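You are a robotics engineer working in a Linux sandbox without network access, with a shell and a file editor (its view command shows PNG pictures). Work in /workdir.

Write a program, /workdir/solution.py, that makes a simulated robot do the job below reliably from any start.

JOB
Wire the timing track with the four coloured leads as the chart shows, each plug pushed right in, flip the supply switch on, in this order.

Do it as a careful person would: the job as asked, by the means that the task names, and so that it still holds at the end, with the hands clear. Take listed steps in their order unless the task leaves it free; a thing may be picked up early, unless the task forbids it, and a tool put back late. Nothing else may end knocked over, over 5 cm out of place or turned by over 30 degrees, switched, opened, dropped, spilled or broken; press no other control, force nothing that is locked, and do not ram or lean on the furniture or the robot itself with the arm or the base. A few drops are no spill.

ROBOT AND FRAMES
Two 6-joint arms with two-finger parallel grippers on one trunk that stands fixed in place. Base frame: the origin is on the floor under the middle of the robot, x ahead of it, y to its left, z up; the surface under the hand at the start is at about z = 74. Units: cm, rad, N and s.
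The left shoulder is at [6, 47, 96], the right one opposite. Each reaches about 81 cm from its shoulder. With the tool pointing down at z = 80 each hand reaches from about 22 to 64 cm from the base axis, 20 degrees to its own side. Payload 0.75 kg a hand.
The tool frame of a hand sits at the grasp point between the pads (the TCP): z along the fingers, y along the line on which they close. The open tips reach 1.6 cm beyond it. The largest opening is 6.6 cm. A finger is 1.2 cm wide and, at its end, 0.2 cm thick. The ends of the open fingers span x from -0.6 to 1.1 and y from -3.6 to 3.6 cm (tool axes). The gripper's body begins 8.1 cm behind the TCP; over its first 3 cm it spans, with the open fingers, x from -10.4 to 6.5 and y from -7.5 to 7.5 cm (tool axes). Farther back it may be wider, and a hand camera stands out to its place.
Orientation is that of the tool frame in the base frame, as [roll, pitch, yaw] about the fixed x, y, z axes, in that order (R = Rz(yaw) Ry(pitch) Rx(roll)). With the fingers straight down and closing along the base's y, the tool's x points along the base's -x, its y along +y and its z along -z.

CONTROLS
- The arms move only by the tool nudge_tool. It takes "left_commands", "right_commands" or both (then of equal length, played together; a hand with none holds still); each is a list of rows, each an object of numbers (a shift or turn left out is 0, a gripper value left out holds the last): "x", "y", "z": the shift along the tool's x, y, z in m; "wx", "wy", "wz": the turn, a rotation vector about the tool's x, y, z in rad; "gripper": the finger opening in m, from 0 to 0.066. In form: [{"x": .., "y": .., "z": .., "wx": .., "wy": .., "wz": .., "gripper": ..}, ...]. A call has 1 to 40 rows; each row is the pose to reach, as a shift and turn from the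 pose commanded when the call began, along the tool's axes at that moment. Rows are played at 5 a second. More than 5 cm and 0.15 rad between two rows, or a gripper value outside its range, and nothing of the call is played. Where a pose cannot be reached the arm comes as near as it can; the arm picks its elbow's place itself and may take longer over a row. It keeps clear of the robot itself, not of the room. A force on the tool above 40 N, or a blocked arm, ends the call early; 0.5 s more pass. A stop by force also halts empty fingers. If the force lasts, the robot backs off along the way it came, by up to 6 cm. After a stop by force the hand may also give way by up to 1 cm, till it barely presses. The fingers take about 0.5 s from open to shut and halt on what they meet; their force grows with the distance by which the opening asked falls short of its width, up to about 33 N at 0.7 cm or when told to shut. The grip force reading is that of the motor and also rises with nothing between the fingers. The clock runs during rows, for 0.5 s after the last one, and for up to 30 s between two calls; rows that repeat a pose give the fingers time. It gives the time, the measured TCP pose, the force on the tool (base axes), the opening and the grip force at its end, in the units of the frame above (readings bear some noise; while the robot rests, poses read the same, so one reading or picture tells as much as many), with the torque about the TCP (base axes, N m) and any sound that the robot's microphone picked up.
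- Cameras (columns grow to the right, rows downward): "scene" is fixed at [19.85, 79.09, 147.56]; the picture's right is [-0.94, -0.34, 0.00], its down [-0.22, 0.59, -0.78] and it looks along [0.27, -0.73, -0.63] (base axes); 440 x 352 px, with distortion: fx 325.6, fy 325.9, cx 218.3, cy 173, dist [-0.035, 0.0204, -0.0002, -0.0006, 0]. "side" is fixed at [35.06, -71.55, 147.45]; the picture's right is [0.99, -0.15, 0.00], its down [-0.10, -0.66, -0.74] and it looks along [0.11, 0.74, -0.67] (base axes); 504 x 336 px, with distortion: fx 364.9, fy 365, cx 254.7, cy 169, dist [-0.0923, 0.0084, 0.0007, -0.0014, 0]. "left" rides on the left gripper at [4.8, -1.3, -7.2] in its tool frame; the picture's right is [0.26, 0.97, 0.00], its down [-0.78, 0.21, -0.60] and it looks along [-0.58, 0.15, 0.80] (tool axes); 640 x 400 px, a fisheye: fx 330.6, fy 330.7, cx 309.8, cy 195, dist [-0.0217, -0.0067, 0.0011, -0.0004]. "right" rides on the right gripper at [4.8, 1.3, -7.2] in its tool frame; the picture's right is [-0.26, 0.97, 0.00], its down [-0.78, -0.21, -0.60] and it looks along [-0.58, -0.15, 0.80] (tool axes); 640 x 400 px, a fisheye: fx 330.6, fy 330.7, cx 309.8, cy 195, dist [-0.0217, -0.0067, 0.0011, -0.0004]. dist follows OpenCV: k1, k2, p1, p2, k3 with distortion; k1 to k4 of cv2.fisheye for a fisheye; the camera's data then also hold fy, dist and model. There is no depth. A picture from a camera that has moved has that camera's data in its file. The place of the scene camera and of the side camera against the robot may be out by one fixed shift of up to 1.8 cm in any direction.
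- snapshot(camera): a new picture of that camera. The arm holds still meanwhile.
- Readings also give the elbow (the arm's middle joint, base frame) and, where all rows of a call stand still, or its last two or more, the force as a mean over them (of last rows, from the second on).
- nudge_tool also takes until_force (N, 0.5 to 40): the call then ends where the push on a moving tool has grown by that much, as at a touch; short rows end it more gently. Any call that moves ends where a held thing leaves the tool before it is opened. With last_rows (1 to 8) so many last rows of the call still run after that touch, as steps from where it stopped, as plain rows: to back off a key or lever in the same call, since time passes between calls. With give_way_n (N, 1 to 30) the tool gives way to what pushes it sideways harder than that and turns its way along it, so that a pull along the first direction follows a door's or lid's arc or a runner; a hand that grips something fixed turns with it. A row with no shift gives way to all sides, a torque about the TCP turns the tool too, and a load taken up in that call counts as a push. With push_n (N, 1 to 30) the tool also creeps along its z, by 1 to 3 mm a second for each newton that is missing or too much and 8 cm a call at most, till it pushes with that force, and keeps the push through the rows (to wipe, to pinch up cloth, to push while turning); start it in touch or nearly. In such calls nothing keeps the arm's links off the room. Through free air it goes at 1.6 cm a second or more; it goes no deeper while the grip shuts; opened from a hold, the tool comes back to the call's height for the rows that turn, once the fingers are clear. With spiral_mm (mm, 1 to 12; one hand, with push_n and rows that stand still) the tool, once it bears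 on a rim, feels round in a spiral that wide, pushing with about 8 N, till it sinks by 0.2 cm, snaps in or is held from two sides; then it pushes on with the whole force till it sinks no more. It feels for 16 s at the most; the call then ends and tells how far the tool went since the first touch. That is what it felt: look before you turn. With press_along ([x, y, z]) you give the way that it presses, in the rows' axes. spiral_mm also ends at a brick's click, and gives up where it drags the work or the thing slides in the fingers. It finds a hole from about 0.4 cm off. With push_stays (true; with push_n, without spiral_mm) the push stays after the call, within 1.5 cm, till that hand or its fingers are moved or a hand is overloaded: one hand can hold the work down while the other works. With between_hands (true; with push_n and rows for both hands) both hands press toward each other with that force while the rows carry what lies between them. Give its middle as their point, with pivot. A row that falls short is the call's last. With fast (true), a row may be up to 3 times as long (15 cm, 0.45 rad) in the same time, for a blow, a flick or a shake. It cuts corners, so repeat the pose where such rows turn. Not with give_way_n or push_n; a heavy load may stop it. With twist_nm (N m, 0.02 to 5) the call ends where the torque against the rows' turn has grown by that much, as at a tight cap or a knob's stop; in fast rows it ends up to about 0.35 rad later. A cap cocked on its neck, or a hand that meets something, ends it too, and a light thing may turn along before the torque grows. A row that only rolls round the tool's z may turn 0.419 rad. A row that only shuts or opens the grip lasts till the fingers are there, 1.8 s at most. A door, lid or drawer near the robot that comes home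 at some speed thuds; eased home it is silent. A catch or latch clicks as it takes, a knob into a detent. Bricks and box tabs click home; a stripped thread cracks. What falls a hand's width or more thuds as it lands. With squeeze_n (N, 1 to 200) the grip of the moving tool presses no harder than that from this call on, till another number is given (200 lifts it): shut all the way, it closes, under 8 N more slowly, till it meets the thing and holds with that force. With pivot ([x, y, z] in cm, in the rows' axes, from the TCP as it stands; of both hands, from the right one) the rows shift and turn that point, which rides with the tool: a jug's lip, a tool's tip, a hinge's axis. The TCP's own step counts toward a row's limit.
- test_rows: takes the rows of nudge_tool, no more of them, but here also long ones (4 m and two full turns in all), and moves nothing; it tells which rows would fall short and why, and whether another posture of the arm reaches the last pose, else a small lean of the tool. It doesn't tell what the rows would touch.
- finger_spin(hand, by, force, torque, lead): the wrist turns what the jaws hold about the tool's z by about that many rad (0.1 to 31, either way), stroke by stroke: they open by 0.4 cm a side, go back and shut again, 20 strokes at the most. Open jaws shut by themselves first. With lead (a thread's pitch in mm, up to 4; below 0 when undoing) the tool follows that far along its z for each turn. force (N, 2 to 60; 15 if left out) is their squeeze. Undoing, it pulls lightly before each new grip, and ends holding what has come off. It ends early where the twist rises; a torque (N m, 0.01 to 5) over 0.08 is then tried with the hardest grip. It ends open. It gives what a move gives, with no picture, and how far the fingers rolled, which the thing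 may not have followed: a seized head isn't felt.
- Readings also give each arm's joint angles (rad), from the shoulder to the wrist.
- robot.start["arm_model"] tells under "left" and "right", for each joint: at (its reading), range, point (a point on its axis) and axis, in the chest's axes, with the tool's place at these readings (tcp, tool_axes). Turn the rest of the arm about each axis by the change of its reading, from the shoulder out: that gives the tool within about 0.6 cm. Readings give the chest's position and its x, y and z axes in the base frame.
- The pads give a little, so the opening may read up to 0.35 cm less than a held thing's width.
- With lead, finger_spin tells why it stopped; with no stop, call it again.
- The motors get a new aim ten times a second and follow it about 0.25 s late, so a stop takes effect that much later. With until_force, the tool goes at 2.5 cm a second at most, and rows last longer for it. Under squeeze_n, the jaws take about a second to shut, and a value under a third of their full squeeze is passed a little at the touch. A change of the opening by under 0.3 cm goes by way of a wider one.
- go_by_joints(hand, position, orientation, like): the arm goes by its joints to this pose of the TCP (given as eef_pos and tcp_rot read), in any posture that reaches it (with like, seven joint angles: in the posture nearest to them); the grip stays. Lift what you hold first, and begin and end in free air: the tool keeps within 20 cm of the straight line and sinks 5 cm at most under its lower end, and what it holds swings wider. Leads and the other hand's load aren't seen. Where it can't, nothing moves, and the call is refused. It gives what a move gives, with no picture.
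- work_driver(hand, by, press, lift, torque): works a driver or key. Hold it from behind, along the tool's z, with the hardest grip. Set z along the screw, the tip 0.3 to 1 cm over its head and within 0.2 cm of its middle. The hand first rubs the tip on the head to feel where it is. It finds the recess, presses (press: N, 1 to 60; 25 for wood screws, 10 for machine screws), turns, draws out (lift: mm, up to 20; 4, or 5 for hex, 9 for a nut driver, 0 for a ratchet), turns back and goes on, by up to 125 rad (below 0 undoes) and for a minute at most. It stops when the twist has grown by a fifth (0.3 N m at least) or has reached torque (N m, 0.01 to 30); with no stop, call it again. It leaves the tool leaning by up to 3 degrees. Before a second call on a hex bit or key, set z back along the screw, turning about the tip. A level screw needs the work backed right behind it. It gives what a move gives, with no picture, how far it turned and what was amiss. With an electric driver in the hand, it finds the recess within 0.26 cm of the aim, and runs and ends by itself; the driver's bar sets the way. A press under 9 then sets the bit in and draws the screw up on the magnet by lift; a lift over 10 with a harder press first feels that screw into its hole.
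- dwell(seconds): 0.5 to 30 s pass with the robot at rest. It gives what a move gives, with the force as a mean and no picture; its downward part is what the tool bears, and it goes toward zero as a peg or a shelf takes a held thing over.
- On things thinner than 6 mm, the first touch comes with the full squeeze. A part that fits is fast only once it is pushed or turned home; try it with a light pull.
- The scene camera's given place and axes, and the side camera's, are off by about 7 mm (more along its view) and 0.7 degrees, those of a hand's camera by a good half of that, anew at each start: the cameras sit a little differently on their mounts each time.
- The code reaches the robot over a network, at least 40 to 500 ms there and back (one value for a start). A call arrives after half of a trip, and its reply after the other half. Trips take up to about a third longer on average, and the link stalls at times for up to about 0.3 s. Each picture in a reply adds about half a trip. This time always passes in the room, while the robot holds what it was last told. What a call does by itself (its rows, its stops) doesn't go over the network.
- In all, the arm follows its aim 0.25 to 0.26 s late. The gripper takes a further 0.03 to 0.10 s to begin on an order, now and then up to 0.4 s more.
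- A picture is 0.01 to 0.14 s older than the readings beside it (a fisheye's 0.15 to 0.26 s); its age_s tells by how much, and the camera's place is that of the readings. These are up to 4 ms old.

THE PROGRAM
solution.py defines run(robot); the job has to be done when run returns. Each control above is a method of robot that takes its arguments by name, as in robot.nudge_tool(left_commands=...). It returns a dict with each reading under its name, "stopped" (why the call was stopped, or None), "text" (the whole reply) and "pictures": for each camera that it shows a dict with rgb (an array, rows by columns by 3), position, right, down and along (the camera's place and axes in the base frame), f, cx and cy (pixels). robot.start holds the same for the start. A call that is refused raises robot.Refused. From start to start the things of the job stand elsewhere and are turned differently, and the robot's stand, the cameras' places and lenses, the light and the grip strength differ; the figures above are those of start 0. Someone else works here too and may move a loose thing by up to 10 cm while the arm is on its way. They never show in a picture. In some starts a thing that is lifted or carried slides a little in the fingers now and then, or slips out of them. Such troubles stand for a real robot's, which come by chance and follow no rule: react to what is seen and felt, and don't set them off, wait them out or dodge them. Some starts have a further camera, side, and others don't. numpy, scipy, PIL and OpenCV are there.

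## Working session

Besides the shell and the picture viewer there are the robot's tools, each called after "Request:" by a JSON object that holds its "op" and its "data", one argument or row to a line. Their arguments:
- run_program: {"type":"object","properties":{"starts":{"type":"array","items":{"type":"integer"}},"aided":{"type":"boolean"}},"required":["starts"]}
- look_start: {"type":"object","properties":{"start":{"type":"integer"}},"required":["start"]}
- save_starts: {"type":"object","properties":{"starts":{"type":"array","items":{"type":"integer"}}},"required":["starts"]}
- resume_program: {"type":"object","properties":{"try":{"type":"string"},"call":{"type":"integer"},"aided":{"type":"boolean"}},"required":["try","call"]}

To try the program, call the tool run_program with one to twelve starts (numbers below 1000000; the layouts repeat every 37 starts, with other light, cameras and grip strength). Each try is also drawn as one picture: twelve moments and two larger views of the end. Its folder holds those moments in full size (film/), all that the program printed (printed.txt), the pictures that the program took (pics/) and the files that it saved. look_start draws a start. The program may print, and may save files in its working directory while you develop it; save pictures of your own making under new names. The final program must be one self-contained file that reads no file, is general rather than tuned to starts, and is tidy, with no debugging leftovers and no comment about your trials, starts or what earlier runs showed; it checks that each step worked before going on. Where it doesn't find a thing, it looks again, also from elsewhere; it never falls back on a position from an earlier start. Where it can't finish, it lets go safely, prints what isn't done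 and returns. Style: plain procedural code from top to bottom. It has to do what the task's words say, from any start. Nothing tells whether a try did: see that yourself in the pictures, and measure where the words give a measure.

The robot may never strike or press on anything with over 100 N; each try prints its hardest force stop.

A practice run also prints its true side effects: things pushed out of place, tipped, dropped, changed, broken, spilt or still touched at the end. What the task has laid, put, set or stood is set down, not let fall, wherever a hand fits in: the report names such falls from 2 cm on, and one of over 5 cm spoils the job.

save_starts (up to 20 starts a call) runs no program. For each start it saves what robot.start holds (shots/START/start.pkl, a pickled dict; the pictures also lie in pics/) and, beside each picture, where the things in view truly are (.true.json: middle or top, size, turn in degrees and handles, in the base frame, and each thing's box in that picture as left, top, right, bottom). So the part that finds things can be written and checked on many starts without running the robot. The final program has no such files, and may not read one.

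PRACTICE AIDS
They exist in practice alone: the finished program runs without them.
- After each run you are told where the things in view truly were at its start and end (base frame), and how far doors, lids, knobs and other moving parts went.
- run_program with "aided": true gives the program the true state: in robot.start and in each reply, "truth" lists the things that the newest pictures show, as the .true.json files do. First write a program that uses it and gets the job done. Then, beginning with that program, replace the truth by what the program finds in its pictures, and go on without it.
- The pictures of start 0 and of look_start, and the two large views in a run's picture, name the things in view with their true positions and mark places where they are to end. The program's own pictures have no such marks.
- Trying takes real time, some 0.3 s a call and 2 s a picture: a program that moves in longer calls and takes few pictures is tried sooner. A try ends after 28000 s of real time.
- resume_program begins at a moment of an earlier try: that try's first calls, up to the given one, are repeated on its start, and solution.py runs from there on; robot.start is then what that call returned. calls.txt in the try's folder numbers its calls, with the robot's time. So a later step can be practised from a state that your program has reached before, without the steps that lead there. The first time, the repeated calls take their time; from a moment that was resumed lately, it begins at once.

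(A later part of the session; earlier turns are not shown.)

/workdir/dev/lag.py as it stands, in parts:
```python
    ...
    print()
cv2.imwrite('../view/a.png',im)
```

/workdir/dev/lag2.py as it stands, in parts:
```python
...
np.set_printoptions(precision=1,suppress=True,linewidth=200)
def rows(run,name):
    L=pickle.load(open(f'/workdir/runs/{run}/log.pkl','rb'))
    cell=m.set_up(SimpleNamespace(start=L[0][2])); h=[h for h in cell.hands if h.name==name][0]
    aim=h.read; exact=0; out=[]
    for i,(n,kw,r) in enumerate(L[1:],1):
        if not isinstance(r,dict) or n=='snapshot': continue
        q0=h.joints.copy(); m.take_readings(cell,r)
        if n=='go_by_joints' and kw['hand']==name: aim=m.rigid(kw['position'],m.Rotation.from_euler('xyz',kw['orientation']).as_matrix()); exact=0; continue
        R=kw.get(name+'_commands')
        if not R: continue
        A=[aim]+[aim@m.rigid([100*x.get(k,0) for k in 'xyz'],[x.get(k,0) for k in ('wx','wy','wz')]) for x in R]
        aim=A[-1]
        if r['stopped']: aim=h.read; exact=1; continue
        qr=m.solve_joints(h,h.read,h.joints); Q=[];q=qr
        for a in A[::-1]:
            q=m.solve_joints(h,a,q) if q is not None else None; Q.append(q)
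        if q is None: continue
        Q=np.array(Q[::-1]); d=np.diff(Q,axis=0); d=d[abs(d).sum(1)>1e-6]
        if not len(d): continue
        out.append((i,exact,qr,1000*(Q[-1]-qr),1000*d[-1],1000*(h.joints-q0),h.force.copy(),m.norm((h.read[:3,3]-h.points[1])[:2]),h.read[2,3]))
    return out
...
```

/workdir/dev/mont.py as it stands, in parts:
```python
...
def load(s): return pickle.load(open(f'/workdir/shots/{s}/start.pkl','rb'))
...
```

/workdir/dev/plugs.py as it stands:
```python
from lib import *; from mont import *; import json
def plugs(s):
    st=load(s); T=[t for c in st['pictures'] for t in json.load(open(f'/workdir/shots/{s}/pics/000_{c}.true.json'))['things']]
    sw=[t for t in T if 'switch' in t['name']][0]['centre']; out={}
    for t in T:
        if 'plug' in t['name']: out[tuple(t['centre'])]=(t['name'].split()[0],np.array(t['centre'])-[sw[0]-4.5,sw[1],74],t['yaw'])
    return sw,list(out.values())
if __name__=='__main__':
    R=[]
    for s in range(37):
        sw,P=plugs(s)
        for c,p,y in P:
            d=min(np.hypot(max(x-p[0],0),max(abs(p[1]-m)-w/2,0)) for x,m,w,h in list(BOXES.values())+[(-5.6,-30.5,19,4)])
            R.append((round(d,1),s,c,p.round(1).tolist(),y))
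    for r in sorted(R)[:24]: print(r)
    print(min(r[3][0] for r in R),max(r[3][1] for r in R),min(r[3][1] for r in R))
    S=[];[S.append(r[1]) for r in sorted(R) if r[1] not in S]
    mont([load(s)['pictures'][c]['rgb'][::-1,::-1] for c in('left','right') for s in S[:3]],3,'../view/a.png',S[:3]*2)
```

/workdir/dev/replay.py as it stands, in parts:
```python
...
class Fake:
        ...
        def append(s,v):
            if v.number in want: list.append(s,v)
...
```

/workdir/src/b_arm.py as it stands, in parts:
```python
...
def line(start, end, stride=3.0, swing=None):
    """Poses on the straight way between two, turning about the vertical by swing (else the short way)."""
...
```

```bash
cd /workdir && python3 dev/lag2.py 009_start0 left 237 434 | awk 'NR%2==0' | head -50; echo; python3 dev/lag2.py 009_start26 left 107 210 | head -40; python3 dev/lag2.py 008_start0 left 1 60 | head -20
```

```text
240 1 r36 z104 - 14.5 | -  5.6 | ?-35.2 | ?-17.7 | + 19.5 | + 18.2
244 0 r42 z104 +  5.9 | --28.2 | +  0.9 | - -2.9 | - -6.5 | +  8.0
253 0 r58 z76 +  1.7 | +-10.3 | --17.2 | - -0.5 | -  2.9 | +  2.3
256 0 r59 z75 ?  0.6 | ? -6.8 | ?-12.6 | ?  3.6 | ?-11.7 | ?  5.0
258 0 r59 z75 ?  1.2 | ?  3.2 | ? -9.4 | ?  3.3 | ?-25.0 | ?  6.0
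260 0 r59 z75 ?  1.7 | ? 13.3 | ? -5.4 | ?  3.6 | ?-41.0 | ?  6.8
264 1 r59 z75 ?  0.4 | ? 12.1 | ? -0.3 | ? -0.8 | - -9.8 | ?  0.9
267 1 r36 z104 - 10.1 | - -0.4 | ?-19.3 | ?-11.5 | +  5.7 | + 18.9
271 0 r42 z104 +  2.5 | --26.5 | +  0.1 | - -2.5 | - -7.1 | + -0.4
280 0 r60 z76 +  3.3 | +-10.3 | --15.0 | - -3.5 | ? -2.8 | +  6.9
283 0 r61 z75 ?  3.2 | + -5.8 | ?-19.1 | ? -1.7 | - -2.1 | ?  0.6
285 0 r61 z75 ?  2.9 | +  6.4 | ?-18.1 | ?  3.9 | ?-13.8 | ? -6.9
287 0 r61 z75 ?  4.6 | + 17.3 | --15.3 | ?  2.6 | ?-27.5 | ? -6.7
291 0 r59 z78 - -0.5 | ? -9.3 | ?-21.9 | ?  1.7 | +  4.2 | ? -3.7
294 0 r61 z79 - -3.7 | +-10.8 | --15.9 | + -3.9 | + -3.4 | - -2.6
297 0 r62 z79 --12.2 | +-13.8 | --15.2 | + -0.9 | +-17.0 | --10.6
300 0 r60 z78 ? -3.1 | ?-12.1 | ?-13.5 | ? -4.1 | + -2.5 | ? -4.0
303 0 r61 z79 - -5.2 | +-14.1 | --12.8 | + -0.3 | + -4.6 | - -1.9
306 0 r62 z79 - -8.1 | + -9.9 | --26.6 | +  1.7 | +  1.9 | - -9.7
309 0 r63 z79 ? -1.6 | --22.7 | + -2.3 | -  1.1 | - -0.5 | +  2.2
314 0 r36 z104 - -6.0 | --26.2 | +  3.2 | +  5.3 | + -3.2 | - -9.4
317 0 r42 z104 +  3.0 | --27.7 | +  3.2 | - -1.6 | - -9.2 | +  1.6
326 0 r57 z77 - -3.8 | + -5.2 | +-10.2 | +  3.3 | -  5.9 | +  0.1
329 0 r57 z75 ? -6.0 | ?  0.3 | ?-10.2 | ? -0.3 | ?-20.8 | ?  2.4
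331 0 r57 z76 ? -5.9 | ? 12.7 | ?-10.6 | ?  1.1 | ?-31.6 | ?  3.6
335 0 r54 z75 ? 25.9 | ? -9.0 | +  3.2 | ?  9.0 | - -8.8 | + -0.9
337 0 r54 z75 ? 26.0 | ?  4.0 | ?  2.6 | ?  8.6 | ?-20.9 | ?  2.8
340 0 r53 z78 +  2.3 | --36.1 | --22.5 | +  5.5 | +  7.6 | - -4.5
342 0 r39 z103 +  4.4 | + -9.3 | --10.3 | +  3.2 | + -0.3 | +  6.5
351 0 r53 z81 +  2.8 | + -8.9 | --18.8 | +  0.9 | ?  1.6 | - -4.6
355 0 r55 z75 ?  2.4 | +-10.5 | --13.4 | ? -0.9 | - -7.7 | ? -0.9
357 0 r55 z75 ?  2.9 | ?  1.2 | ?-10.6 | ? -0.8 | ?-22.1 | ? -2.5
359 0 r55 z75 ?  3.6 | ? 13.6 | ? -9.9 | ? -0.9 | ?-35.3 | ? -1.6
363 0 r58 z75 ?  6.4 | +  2.1 | ?-15.6 | ?  3.4 | ?-16.6 | - -8.9
365 0 r58 z75 ?  6.3 | + 10.4 | ? -8.1 | ?  4.7 | ?-35.2 | ? -9.4
369 1 r57 z80 - -4.8 | --16.5 | ?-17.2 | ?  5.0 | + 18.0 | ?-16.1
372 0 r39 z103 +  1.3 | + -3.0 | --24.5 | +  2.9 | +  8.9 | +  3.0
381 0 r60 z81 +  1.7 | + -8.3 | --20.8 | +  3.5 | ?  3.0 | - -3.2
385 0 r64 z76 +  3.9 | +-11.7 | --15.7 | ?  1.4 | - -4.8 | +  3.0
387 0 r64 z75 ?  4.1 | + -7.9 | ? -3.6 | ?  4.3 | --15.6 | ? -0.3
389 0 r64 z75 ?  5.2 | +  4.9 | - -6.3 | ?  3.3 | ?-23.0 | ?  0.2
391 0 r64 z75 ?  5.5 | ? 16.6 | ? -5.8 | ?  4.9 | --35.0 | ? -2.7
395 0 r53 z78 - -3.2 | ? -8.5 | ?-18.7 | ? -3.4 | ?  3.9 | ?  2.3
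398 0 r55 z79 - -4.8 | +-10.5 | --12.5 | + -5.4 | + -3.0 | - -0.7
401 0 r57 z79 --14.6 | +-10.4 | --22.9 | + -4.7 | + -4.1 | --13.4
404 0 r53 z78 ? -5.7 | ? -6.3 | ?-21.1 | ?  3.7 | ?  4.2 | ?-10.4
407 0 r55 z79 - -4.1 | +-10.2 | --16.7 | ? -4.8 | +  0.3 | - -1.7
410 0 r57 z79 --18.2 | +-12.5 | --20.4 | + -2.5 | + -8.1 | - -7.5
413 0 r53 z78 ? -5.2 | ?-13.1 | ?-10.4 | +  0.5 | + -5.4 | ? -4.5
416 0 r55 z79 - -3.3 | +-10.3 | --13.3 | ? -8.7 | + -1.1 | -  4.8

108 1 r27 z76 ? -0.6 | + 10.7 | ? -0.7 | -  8.9 | - -3.9 | + -2.8
109 1 r27 z76 ? -0.7 | ? 22.0 | ? -1.1 | -  3.4 | ?-14.5 | +  4.6
111 1 r28 z80 +  7.4 | --15.7 | - -3.7 | + 11.9 | + 11.5 | --12.4
112 1 r36 z104 - -0.7 | ?  8.6 | --17.9 | + -2.3 | + 12.8 | -  3.7
114 0 r36 z103 +  4.4 | + -7.4 | --15.6 | +  4.3 | +  0.6 | +  3.4
116 0 r39 z104 ?  3.2 | --25.9 | +  2.0 | - -2.8 | - -5.7 | +  0.6
123 0 r29 z82 +  3.0 | + -2.4 | + -7.2 | ?  2.8 | -  3.4 | + -0.6
125 0 r27 z77 - -2.9 | + -5.2 | + -0.3 | - -4.3 | -  4.3 | +  2.8
127 0 r27 z76 - -7.2 | + -4.9 | ? -0.9 | - -2.8 | - -0.9 | +  0.9
128 0 r27 z76 ? -6.2 | +  1.7 | ? -1.0 | ? -4.9 | - -8.5 | +  4.5
129 0 r27 z76 ? -8.6 | + 13.0 | ? -2.9 | - -4.3 | ?-17.2 | +  4.6
132 1 r27 z76 ? -1.0 | ? 12.4 | ? -2.8 | - -0.1 | - -6.9 | +  1.8
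133 1 r27 z76 ? -2.5 | + 22.8 | ? -3.5 | - -1.4 | ?-16.7 | +  2.4
135 1 r28 z80 +  9.6 | - -7.9 | --14.2 | + 11.4 | + 14.6 | --13.5
136 1 r36 z104 -  1.0 | ? 16.1 | --22.3 | + -6.0 | +  6.3 | -  5.2
138 0 r36 z103 +  5.0 | + -3.4 | --20.9 | +  5.4 | +  6.8 | +  3.9
140 0 r39 z104 ?  4.1 | --24.6 | + -1.4 | - -0.7 | - -5.9 | +  2.8
148 0 r29 z82 +  5.3 | + -3.5 | + -1.9 | ? -0.9 | - -0.9 | +  6.0
150 0 r27 z77 - -7.6 | + -2.6 | + -4.6 | - -0.9 | -  4.0 | + -1.6
152 0 r27 z76 - -7.4 | + -2.3 | ? -6.6 | -  0.0 | -  4.7 | + -0.2
153 0 r27 z76 ? -6.8 | +  7.4 | ? -8.6 | - -2.0 | - -1.6 | +  2.3
154 0 r27 z76 ? -7.7 | ? 18.1 | ? -8.3 | - -3.7 | ?-12.3 | +  4.0
157 1 r27 z76 ? -1.3 | ? 13.3 | ? -3.4 | - -1.9 | - -4.6 | +  1.0
158 1 r27 z76 ? -2.9 | + 23.7 | ? -3.8 | - -2.4 | --15.2 | +  4.8
160 1 r28 z80 +  6.8 | - -7.9 | --14.3 | +  5.9 | + 10.0 | - -6.8
161 1 r36 z104 -  0.5 | ? 11.4 | --20.8 | + -2.8 | +  4.0 | -  5.3
163 0 r36 z103 +  5.9 | + -8.9 | --12.5 | +  3.0 | +  1.1 | +  0.6
165 0 r39 z104 ?  3.7 | --24.2 | + -0.0 | - -2.9 | - -5.4 | ?  1.1
172 0 r49 z82 ? -3.5 | + -7.4 | ?-11.7 | +  4.2 | --10.9 | - -6.4
174 0 r51 z77 +  1.3 | + -9.1 | --10.6 | -  2.8 | - -9.5 | + -3.5
176 0 r52 z76 ?  2.8 | + -8.4 | - -9.7 | ?  8.3 | - -9.6 | ? -7.1
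177 0 r52 z76 ?  3.0 | + -0.8 | ?-10.2 | ?  9.9 | --12.8 | ? -8.3
178 0 r52 z76 ?  3.3 | ?  5.9 | ? -9.1 | ?  9.8 | --20.6 | ? -8.0
179 0 r52 z76 ?  3.6 | + 13.1 | ? -9.7 | ? 10.1 | ?-26.3 | ? -8.0
180 0 r52 z76 ?  3.8 | ? 20.2 | ? -9.3 | ? 10.1 | ?-33.7 | ? -7.9
183 1 r52 z76 ? -0.7 | ?  8.2 | ? -1.2 | ?  5.0 | ? -6.3 | ? -4.5
184 1 r52 z76 ? -0.7 | ? 16.1 | ? -2.7 | ?  5.8 | --10.8 | ? -5.2
186 1 r50 z81 ? -5.4 | --11.0 | + -4.1 | ?  1.7 | + -5.4 | ?  0.8
187 1 r36 z104 - -7.7 | - -8.9 | - -9.7 | ?  1.3 | + -5.6 | +  3.5
189 0 r36 z103 +  5.3 | + -5.7 | --14.2 | +  0.7 | +  3.8 | +  4.3
1 0 r38 z105 -  2.0 | ?  7.0 | +  0.1 | ? -9.7 | - -2.6 | - -4.3
3 0 r48 z86 +  5.4 | +  7.0 | ? -8.8 | --20.3 | - -2.8 | + 20.1
5 0 r46 z82 - -1.1 | +  6.0 | +  5.2 | --19.4 | ?  4.6 | + 14.8
7 0 r38 z104 -  2.2 | --17.2 | --10.7 | +-12.1 | +  0.9 | - -0.1
13 0 r38 z104 -  4.5 | ?-11.7 | ? -9.4 | ?-14.7 | ?  3.9 | ?  4.4
15 0 r35 z104 -  5.5 | +  6.2 | --15.6 | +-10.2 | +  6.2 | ?  9.7
21 0 r37 z83 +  3.1 | +  6.9 | ? -9.1 | --14.4 | ?  4.1 | + 14.9
23 0 r37 z78 - -3.6 | +  8.3 | +  5.8 | --20.3 | -  0.3 | + 10.7
25 0 r36 z76 ? -8.9 | +  4.8 | +  7.3 | --18.5 | -  2.7 | + 12.9
26 0 r36 z76 ? -7.8 | +  6.8 | ?  5.2 | ?-19.5 | -  3.5 | + 12.6
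27 0 r36 z76 ? -8.4 | +  4.9 | ?  5.2 | --20.0 | -  0.0 | + 14.0
28 0 r36 z76 ? -8.1 | ? 11.4 | ?  4.6 | ?-21.8 | - -4.4 | + 13.6
29 0 r36 z76 ? -8.5 | ? 18.1 | ?  3.3 | --22.0 | ? -8.5 | + 14.1
32 0 r36 z79 ? -7.1 | --16.2 | ? -1.1 | +-11.1 | + 12.8 | -  0.8
34 0 r44 z79 - -6.1 | ?  2.5 | ? -9.5 | +-37.6 | ?  1.2 | - 18.6
36 0 r46 z80 - -8.1 | +  4.1 | --15.3 | +-27.5 | +  6.4 | - 11.5
38 0 r47 z80 - -7.0 | + -0.9 | - -2.5 | +-33.7 | + -9.1 | - 13.9
40 0 r47 z80 - -8.0 | +  1.8 | ? -2.8 | --42.4 | - -7.9 | ? 22.0
42 0 r48 z79 - -8.0 | + -0.6 | - -5.6 | +-39.8 | ? -7.3 | - 20.0
44 0 r48 z79 - -6.9 | +  0.0 | - -5.0 | +-38.4 | + -6.6 | - 19.8
```

```bash
cd /workdir && python3 dev/lag2.py 009_start26 right 1 210 | awk 'NR<9||NR>26' | head -40; echo; python3 dev/lag2.py 009_start0 right 1 80 | awk 'NR%2==0'; dev/tr 009_start26 1 4; sed -n 1,6p runs/009_start26/calls.txt | cut -c1-250
```

```text
3 0 r36 z104 -  7.3 | ? -3.1 | + -6.7 | +-14.7 | -  0.2 | -  6.6
10 0 r52 z84 + -0.7 | + -6.6 | --17.1 | - -0.2 | - -5.4 | + -0.9
12 0 r56 z80 - -3.8 | + -5.7 | --22.1 | + -2.2 | -  0.9 | -  1.0
14 0 r35 z103 - -0.3 | --15.2 | ?-27.1 | +  0.3 | +  6.2 | -  1.1
24 0 r42 z82 -  7.0 | + 11.4 | ?-47.2 | ? 12.4 | ? 28.4 | +  3.5
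26 0 r42 z77 -  8.5 | +  6.7 | +-33.6 | - 10.7 | - 30.6 | ? -4.0
28 0 r42 z76 ? 18.4 | + 13.6 | --48.3 | + 11.6 | ? 21.9 | + -5.8
29 0 r42 z76 ? 18.1 | ? 20.6 | ?-47.9 | ? 11.9 | ? 14.5 | ? -2.2
65 0 r51 z77 ? 16.1 | + 17.1 | --68.6 | +  5.9 | + 36.9 | +  2.8
66 0 r51 z76 ? 16.4 | + 15.3 | ?-65.3 | ?  4.8 | - 33.6 | ?  3.5
67 0 r51 z76 ? 16.4 | + 14.1 | ?-61.3 | ?  5.8 | - 32.7 | ?  5.9
68 0 r51 z76 ? 16.6 | ? 19.6 | ?-60.2 | ?  5.8 | ? 26.4 | ?  7.5
69 0 r51 z76 ? 16.9 | ? 25.9 | ?-60.7 | ?  5.8 | ? 20.8 | ?  9.0
70 0 r51 z76 ? 16.4 | ? 33.0 | ?-62.9 | ?  7.3 | ? 16.8 | ?  9.6
71 0 r51 z76 ? 16.6 | + 39.4 | ?-63.7 | ?  7.3 | ? 11.5 | ? 11.0
74 0 r51 z78 ?  9.4 | - -8.3 | ?-70.9 | ?  8.8 | + 48.4 | - -3.5
75 0 r49 z78 -  8.4 | ?  0.9 | ?-39.8 | ? 17.5 | ? 26.8 | --16.7
77 0 r51 z79 ? 12.9 | +  7.2 | --52.4 | +  9.5 | + 38.4 | - -1.0
78 0 r52 z79 - 11.7 | + 10.4 | --55.8 | +  9.5 | + 36.3 | - -0.4
79 0 r53 z79 - 13.5 | + 11.2 | --55.4 | +  6.9 | + 38.6 | -  5.2
81 0 r54 z79 -  8.8 | + 12.4 | --60.6 | + 12.4 | + 37.5 | - -8.4
83 0 r55 z79 -  4.8 | + 13.7 | --60.7 | +  0.3 | + 14.1 | -  0.6
84 0 r55 z79 ? 14.6 | - -4.1 | +-31.7 | -  1.5 | - 22.8 | + 10.7
87 0 r53 z84 + 23.7 | --10.3 | +-43.0 | +  4.4 | + 34.4 | -  0.6
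89 0 r35 z103 - 17.1 | -  1.1 | ?-50.8 | +  3.9 | + 24.1 | - 16.6
98 0 r35 z103 - 14.8 | - 10.6 | +-48.5 | +  3.6 | ? 31.4 | - 10.0
122 0 r35 z103 - 13.3 | -  1.2 | +-46.3 | +  5.0 | ? 36.0 | -  7.4
147 0 r36 z104 - -4.8 | --25.0 | +  4.7 | +  1.8 | ? -3.0 | --10.7
171 0 r35 z104 - 27.2 | - -4.3 | +-27.3 | +  4.9 | ? 20.7 | - 13.6
197 0 r36 z103 - 26.4 | --12.4 | +-32.3 | +  4.2 | ? 30.9 | -  9.8

10 0 r50 z84 +  1.3 | + -9.0 | ?-15.2 | - -5.2 | - -6.1 | +  3.0
14 0 r36 z103 - -6.3 | --23.3 | ?-18.1 | +  0.8 | +  2.1 | ?-10.1
21 0 r48 z103 +  3.7 | --32.4 | +  1.9 | -  0.5 | - -6.2 | ?  5.6
53 0 r46 z104 +  3.8 | + -9.3 | --14.2 | +  1.3 | + -0.7 | +  5.0
58 0 r49 z81 +  5.9 | + -7.9 | --18.0 | ? -0.9 | +  4.6 | +  7.5
62 0 r47 z76 ? -7.4 | ?-20.2 | ?-12.1 | - -1.0 | -  0.5 | +  0.5
64 0 r47 z76 ? -6.4 | + -7.9 | ?-12.0 | ? -1.8 | - -3.3 | ?  2.2
66 0 r47 z76 ? -5.9 | +  5.2 | ?-11.6 | ? -2.3 | ?-16.5 | ?  5.1
70 0 r47 z78 ? -5.3 | --44.7 | - -5.3 | ? -0.9 | + -5.6 | - -6.4
73 0 r55 z79 - -6.7 | +-12.0 | --10.4 | + -3.8 | + -9.6 | - -3.5
75 0 r56 z79 - -8.2 | +-11.9 | --14.4 | +  1.4 | + -2.7 | --11.5
79 0 r58 z79 --10.1 | + -7.6 | --20.7 | + -7.6 | +-16.0 | - -0.8
 1 mv l 6 tip [-16.26 42.85 29.13] yaw -15 lag [-0.26 -0.13 0.13] F [2. -2. 2.] w 6.62 
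 2 mv l 0 tip [-16.22 43. 28.49] yaw -15 lag [-0.2 -0. -0.52] F [-4. 1. -0.] w 6.62 BY JOINTS 
 3 mv r 9 tip [-16.14 -25. 28.7] yaw 15 lag [-0.11 -0.02 -0.31] F [10. 5. 2.] w 6.59 
 4 mv r 0 tip [-15.99 -25.17 28.63] yaw 15 lag [0.03 -0.18 -0.38] F [-1. -1. 1.] w 6.59 BY JOINTS 
1 2.3 s nudge_tool
2 3.2 s go_by_joints
3 5.7 s nudge_tool
4 6.5 s go_by_joints
5 9.2 s nudge_tool
6 9.4 s snapshot
```

```bash
cd /workdir && dev/tr 009_start26 10 24 "mv r"; python3 - <<'E'
import pickle
L=pickle.load(open('/workdir/runs/009_start26/log.pkl','rb'))
for i in (4,12,14,19,21,24):
    r=L[i][2]; print(i,L[i][0],r['t'],r['right_joint angles'],r['right_eef_pos'],r['right_tcp_rot'],[k for k in r if not k.startswith(('left','right'))])
print(L[0][2]['arm_model']['right']['range'])
print(L[4][2]['text'])
E
```

```text
 10 mv r 13 tip [-13.47 1.37 9.09] yaw 15 lag [-0.45 -0.59 -0.91] F [-4. -6. 1.] w 6.59 
 12 mv r 4 tip [-10.72 2.56 4.96] yaw 40 lag [-0.72 -0.44 -1.03] F [-8. -9. 2.] w 6.59 
 14 mv r 11 tip [-16.3 -26.61 27.7] yaw 15 lag [-0.33 -0.12 -1.33] F [-1. 1. -4.] w 6.59 
 19 mv r 8 tip [-17.19 -2.04 28.04] yaw 20 lag [0.08 -1.01 -0.87] F [-12. -13. -5.] w 6.59 
 21 mv r 5 tip [-12.99 -3. 27.27] yaw 15 lag [0.18 -0.96 -1.71] F [13. 12. 4.] w 6.59 
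 24 mv r 16 tip [-14.41 -14.12 5.92] yaw -90 lag [-0.37 -0.99 -0.57] F [-5. -3. 2.] w 2.69 
4 go_by_joints 6.5 [0.361, 0.023, 0.0, 1.607, 0.005, 1.524, 0.103] [40.0, -34.05, 104.17] [3.138, -0.011, -2.883] ['stopped', 'text', 't', 'chest position', 'chest axes', 'truth', 'pictures']
12 nudge_tool 19.4 [0.846, 0.728, 0.0, 1.372, -0.101, 0.752, 0.262] [44.2, -5.96, 80.21] [-3.129, 0.3, -2.49] ['stopped', 'text', 't', 'chest position', 'chest axes', 'truth', 'pictures']
14 nudge_tool 22.8 [0.361, 0.023, 0.0, 1.641, -0.024, 1.545, 0.168] [39.08, -35.03, 103.21] [-3.105, -0.061, -2.948] ['stopped', 'text', 't', 'chest position', 'chest axes', 'truth', 'pictures']
19 nudge_tool 28.8 [0.785, 0.815, 0.0, 0.412, 0.168, 2.178, 0.593] [38.61, -10.47, 103.28] [-3.129, -0.302, -2.875] ['stopped', 'text', 't', 'chest position', 'chest axes', 'truth', 'pictures']
21 nudge_tool 30.9 [0.82, 0.473, 0.0, 1.016, -0.115, 1.566, 0.625] [42.24, -11.56, 102.74] [-3.1, 0.141, -2.948] ['stopped', 'text', 't', 'chest position', 'chest axes', 'truth', 'pictures']
24 nudge_tool 36.7 [0.745, 0.627, 0.0, 1.536, -0.297, 1.269, 2.508] [40.7, -22.59, 81.62] [3.121, 0.393, 1.504] ['stopped', 'text', 't', 'chest position', 'chest axes', 'truth', 'pictures']
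[[-3.05433, 3.05433], [-1.81514, 1.22173], [0.0, 0.0], [0.03491, 3.10669], [-3.05433, 3.05433], [-1.8326, 2.19911], [-3.05433, 3.05433]]
t: 6.5
left_eef_pos: [39.79, 33.88, 104.02]
left_tcp_rot: [3.14, -0.014, 2.882]
left_contact_force: [-3.8, 0.8, -1.5]
left_wrist_torque: [-0.02, -0.01, 0.0]
left_gripper_width: 6.62
left_finger_force: 0.1
left_joint angles: [0.37, 0.021, 0.0, 1.613, 0.0, 1.522, 0.11]
left_elbow: [12.17, 44.61, 125.74]
right_eef_pos: [40.0, -34.05, 104.17]
right_tcp_rot: [3.138, -0.011, -2.883]
right_contact_force: [-1.0, -1.4, 1.3]
right_wrist_torque: [0.08, -0.03, 0.09]
right_gripper_width: 6.59
right_finger_force: 0.0
right_joint angles: [0.361, 0.023, 0.0, 1.607, 0.005, 1.524, 0.103]
right_elbow: [12.11, -44.77, 125.75]
chest position: [0.01, 0.01, 95.99]
chest axes: [[1.0, 0.0, 0.0], [0.0, 1.0, 0.0], [0.0, 0.0, 1.0]]
```

```bash
cd /workdir
sed -i 's/h.read\[2,3\]))$/h.read[2,3],tau(h,qr,r)))/' dev/lag2.py && sed -i 's/^def rows(run,name):/def tau(h,q,r):\n    T,ax,pt=m.forward(h,q); return np.cross(ax,(T[:3,3]-pt)\/100)@h.force+ax@np.array(r[h.name+"_wrist_torque"])\ndef rows(run,name):/' dev/lag2.py && cd dev && python3 - <<'E'
from lag2 import *
for run in ('008_start0','009_start0','009_start26'):
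  for n in ('left','right'):
    R=rows(run,n); X=[];Y=[]
    for a,b in zip(R,R[1:]):
        if b[0]-a[0]<=2 and abs(a[2]-b[2]).max()<0.12 and a[1]==b[1]==0: X.append(b[9]-a[9]); Y.append(b[3]-a[3])
    if len(X)<5: continue
    X=np.array(X);Y=np.array(Y); c=(X*Y).sum(0)/(X*X).sum(0)
    print(run,n,len(X),'C',c,'inv',(Y*Y).sum(0)/(X*Y).sum(0),'res',(Y-c*X).std(0),'sdY',Y.std(0))
E
```

```text
008_start0 left 17 C [  0.    0.3  -3.3  15.2   1.  -16. ] inv [1012.6  113.6   -4.5  163.6   36.9 -295.8] res [1.6 4.7 4.  4.2 4.9 4. ] sdY [1.6 4.7 7.8 4.4 5.1 4.2]
008_start0 right 17 C [ -0.4   1.2  -3.    3.    0.3 -57.9] inv [ -44.9   17.    -3.3   76.    54.5 -196.9] res [2.2 3.8 2.  2.6 3.7 3.4] sdY [2.2 4.  6.7 2.6 3.7 4. ]
009_start0 left 109 C [ -0.3  -2.9  -2.9  -2.7  -2.4 -43.4] inv [-392.5  -13.    -3.7  -69.    -7.5 -137. ] res [5.5 9.8 4.5 4.  6.7 4.7] sdY [ 5.5 11.1  9.5  4.   8.3  5.7]
009_start0 right 46 C [ -0.9  -3.1  -2.6  -0.1  -2.3 -45.5] inv [  -66.5   -10.6    -4.1 -2056.4    -5.9   -97.6] res [3.5 9.1 5.5 3.  5.3 4.8] sdY [ 3.5 10.9  9.3  3.   7.1  6.5]
009_start26 left 17 C [-1.4 -3.7 -0.5 -5.8 -8.   4.2] inv [ -31.    -4.3   -7.6 -122.7   -9.4  999.6] res [1.9 2.9 1.1 2.8 2.5 3.9] sdY [1.9 4.4 1.2 2.8 3.6 4. ]
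009_start26 right 29 C [ -5.5  -4.8  -3.   -1.3  -4.1 -46. ] inv [ -14.1   -6.5   -4.6 -240.2   -6.7 -199.2] res [3.6 9.2 5.9 3.6 7.9 4.8] sdY [ 4.5 17.8 10.   3.6 12.7  5.5]
```

```bash
cd /workdir/dev && python3 - <<'E'
from lag2 import *
import cv2
im=np.full((600,1500,3),255,np.uint8)
sx=[60,15,25,100,50,400]
for run,n,col in (('009_start0','left',(255,0,0)),('009_start0','right',(0,0,255)),('009_start26','left',(0,150,0))):
    for o in rows(run,n):
        if o[1] or o[0]<5: continue
        for j in range(6):
            x0,y0=j%3*500+250,j//3*300+150
            cv2.circle(im,(int(x0+sx[j]*o[9][j]),int(y0-3*o[3][j])),2,col,-1)
for j in range(6):
    x0,y0=j%3*500+250,j//3*300+150
    cv2.line(im,(x0-230,y0),(x0+230,y0),(200,200,200));cv2.line(im,(x0,y0-140),(x0,y0+140),(200,200,200))
    for k in (-40,-20,20,40): cv2.line(im,(x0-5,y0-3*k),(x0+5,y0-3*k),(0,0,0))
    for k in (-200,-100,100,200): cv2.line(im,(x0+k,y0-5),(x0+k,y0+5),(0,0,0)); cv2.putText(im,'%.2f'%(k/sx[j]),(x0+k-15,y0+18),0,.35,(0,0,0))
cv2.imwrite('../view/a.png',im)
E
```

```text
(no output)
```

View /workdir/view/a.png

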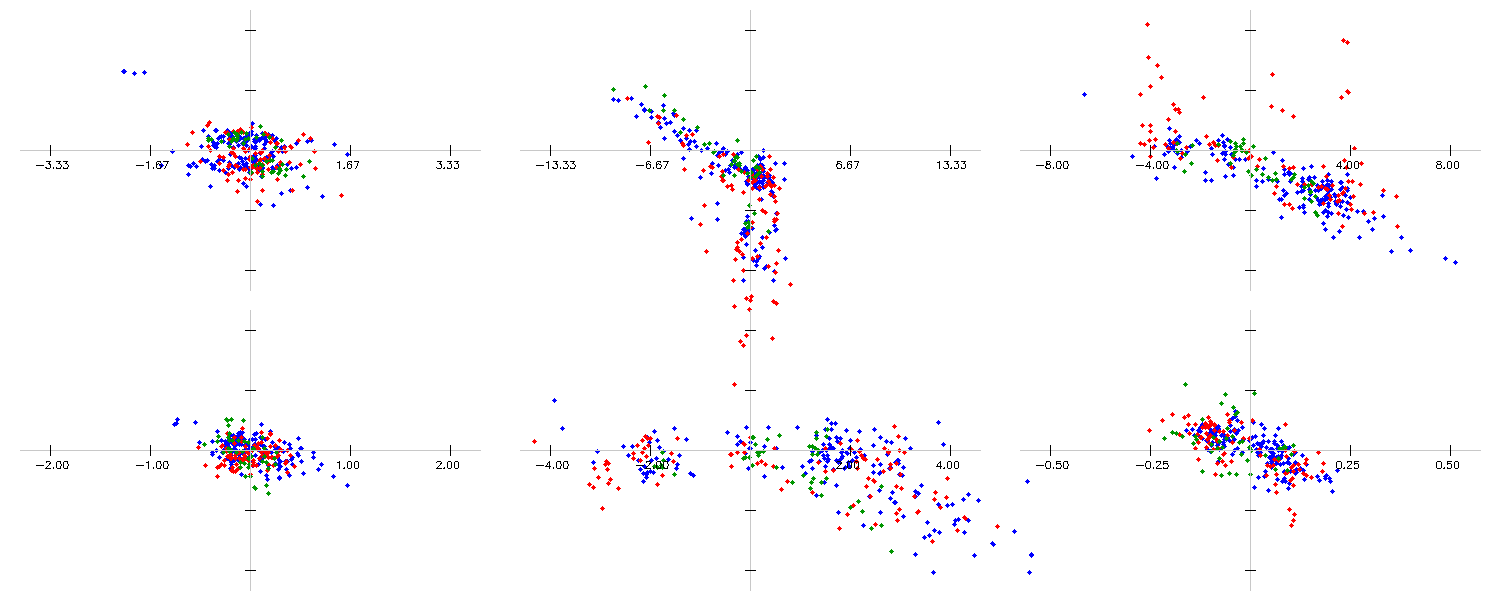

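```bash
cd /workdir/dev && python3 plugs.py | cut -c1-170 | head -40; cat mont.py; cat t2.py t3.py
```

```text
(np.float64(0.4), 26, 'green', [1.1, 53.3, 0.6], -10.0)
(np.float64(1.0), 21, 'green', [0.5, -11.8, 0.6], 6.0)
(np.float64(1.1), 25, 'green', [-1.1, 2.2, 0.6], 3.0)
(np.float64(1.2), 27, 'green', [0.3, 42.4, 0.6], -5.0)
(np.float64(1.4), 6, 'green', [0.1, -16.0, 0.6], 7.0)
(np.float64(1.4), 17, 'red', [0.1, 51.3, 0.6], -11.0)
(np.float64(2.0), 12, 'green', [-0.5, 36.5, 0.6], -2.0)
(np.float64(2.1), 3, 'green', [-1.6, -5.8, 0.6], 10.0)
(np.float64(2.1), 9, 'green', [-0.6, 50.2, 0.6], -6.0)
(np.float64(2.1), 20, 'green', [-0.6, 52.3, 0.6], -19.0)
(np.float64(2.2), 17, 'green', [-2.2, -3.2, 0.6], 10.0)
(np.float64(2.3), 32, 'green', [-1.9, -5.7, 0.6], 9.0)
(np.float64(2.4), 19, 'red', [1.3, 34.4, 0.6], -34.0)
(np.float64(2.4), 24, 'green', [0.7, 44.5, 0.6], -11.0)
(np.float64(2.5), 19, 'green', [-2.5, -2.3, 0.6], -9.0)
(np.float64(2.5), 34, 'green', [-2.5, -0.6, 0.6], -1.0)
(np.float64(2.6), 29, 'red', [-2.6, -4.2, 0.6], 4.0)
(np.float64(2.7), 34, 'green', [-1.2, 49.9, 0.6], -1.0)
(np.float64(3.1), 10, 'green', [-1.6, 51.0, 0.6], -9.0)
(np.float64(3.1), 25, 'green', [-1.6, 52.7, 0.6], -1.0)
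(np.float64(3.4), 14, 'green', [-3.4, -3.0, 0.6], 11.0)
(np.float64(3.4), 33, 'green', [-1.9, 37.3, 0.6], -12.0)
(np.float64(3.5), 4, 'green', [-1.5, 46.4, 0.6], -9.0)
(np.float64(3.6), 16, 'green', [-2.1, 52.3, 0.6], -6.0)
-29.1 53.4 -20.6
import pickle,numpy as np,cv2,sys
def load(s): return pickle.load(open(f'/workdir/shots/{s}/start.pkl','rb'))
def mont(ims,cols,fn,labels=None):
    h=max(i.shape[0] for i in ims); w=max(i.shape[1] for i in ims)
    rows=(len(ims)+cols-1)//cols
    M=np.zeros((rows*h,cols*w,3),np.uint8)
    for k,i in enumerate(ims):
        if i.ndim==2: i=np.dstack([i]*3)
        i=np.ascontiguousarray(i).astype(np.uint8).copy()
        if labels is not None: cv2.putText(i,str(labels[k]),(4,16),0,0.55,(255,0,255),2)
        M[k//cols*h:k//cols*h+i.shape[0],k%cols*w:k%cols*w+i.shape[1]]=i
    cv2.imwrite(fn,M[...,::-1])
from lib import *; from mont import *; import json,time
np.set_printoptions(precision=2,suppress=True,linewidth=200)
o=[];R=[];t0=time.time();miss=0
for s in range(37):
    st=load(s); cell=set_up(SimpleNamespace(start=st))
    T=[t for c in st['pictures'] for t in json.load(open(f'../shots/{s}/pics/000_{c}.true.json'))['things']]
    sw=[t for t in T if 'switch' in t['name']][0]['centre']; row=[]
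    for cams in (['scene'],['scene','side'],['scene','left','right'],['scene','side','left','right']):
        ok=find_timer(cell,[st['pictures'][c] for c in cams]); row+=[*(cell.state[:2]-[sw[0]-4.5,sw[1]]),ok]
    o.append(row)
    cell.state[:2]=sw[0]-4.5,sw[1]
    for h in cell.hands:
        v=make_view(st['pictures'][h.name],None); calibrate_mount(h,v); v.pose=true_tool(cell,h)@h.mount; mask_fingers(v,h); sort_colours(v)
        for c in PINS:
            for p in spot_plugs(v,c):
                q=carry(boxes_in_base(cell.state)@p.pose,[-1.25,0,0])
                tt=min([t for t in T if t['name']==c+' plug'],key=lambda t:norm(q-t['centre']))
                left=tt['centre'][1]>0
                dy=np.degrees(wrapped(heading(p.pose)-np.radians(tt['yaw']+(90 if left else -90))))
                R.append([s,norm(q-tt['centre']),dy,p.score,p.match])
                if R[-1][1]>7 or abs(dy)>15: print(s,h.name,c,q,np.array(R[-1]))
o=np.array(o);print(o.mean(0),o.min(0),o.max(0),sep='\n')
R=np.array(R);print(len(R),np.percentile(R,[0,5,50,95,100],axis=0),time.time()-t0)
import lib; from lib import *; from mont import *
L=pickle.load(open('../runs/008_start0/log.pkl','rb'))
cell=set_up(SimpleNamespace(start=L[0][2])); find_timer(cell,L[0][2]['pictures'].values())
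for h in cell.hands: calibrate_mount(h,make_view(L[0][2]['pictures'][h.name],None))
V={}
for i,l in enumerate(L[:109]):
    if l[0]=='nudge_tool': take_readings(cell,l[2])
    if l[0]=='snapshot':
        h=cell.hands[l[1]['camera']=='right']; cell.robot.snapshot=lambda camera:l[2]; v=look(cell,h); m=locate(cell,h,v); V[i]=v
        if i in(4,6,9,11): print(len(m),np.array([x.shift for x in m]).std(0)*10,cell.state[:4])
        if i in(30,74): print('tip',carry(true_tool(cell,h),FINGER_TIP))
for R,Ln in((.6,3),(.59,3),(.59,2.95),(.58,2.9)):
    lib.PLUG_RADIUS,lib.BODY_LENGTH=R,Ln; print(R,Ln)
    for i,c,s in((57,'green','START'),(60,'green','START'),(63,'green','START'),(99,'red','FINISH'),(104,'red','FINISH'),(107,'red','FINISH')):
        p,m=fit_plug(V[i],c,rigid(socket_place(s)),np.array([.3,.3,.3,.05,.1,.1])); p[:3,3]-=socket_place(s); print('  ',i,pose_text(p),'%.2f'%m)
```

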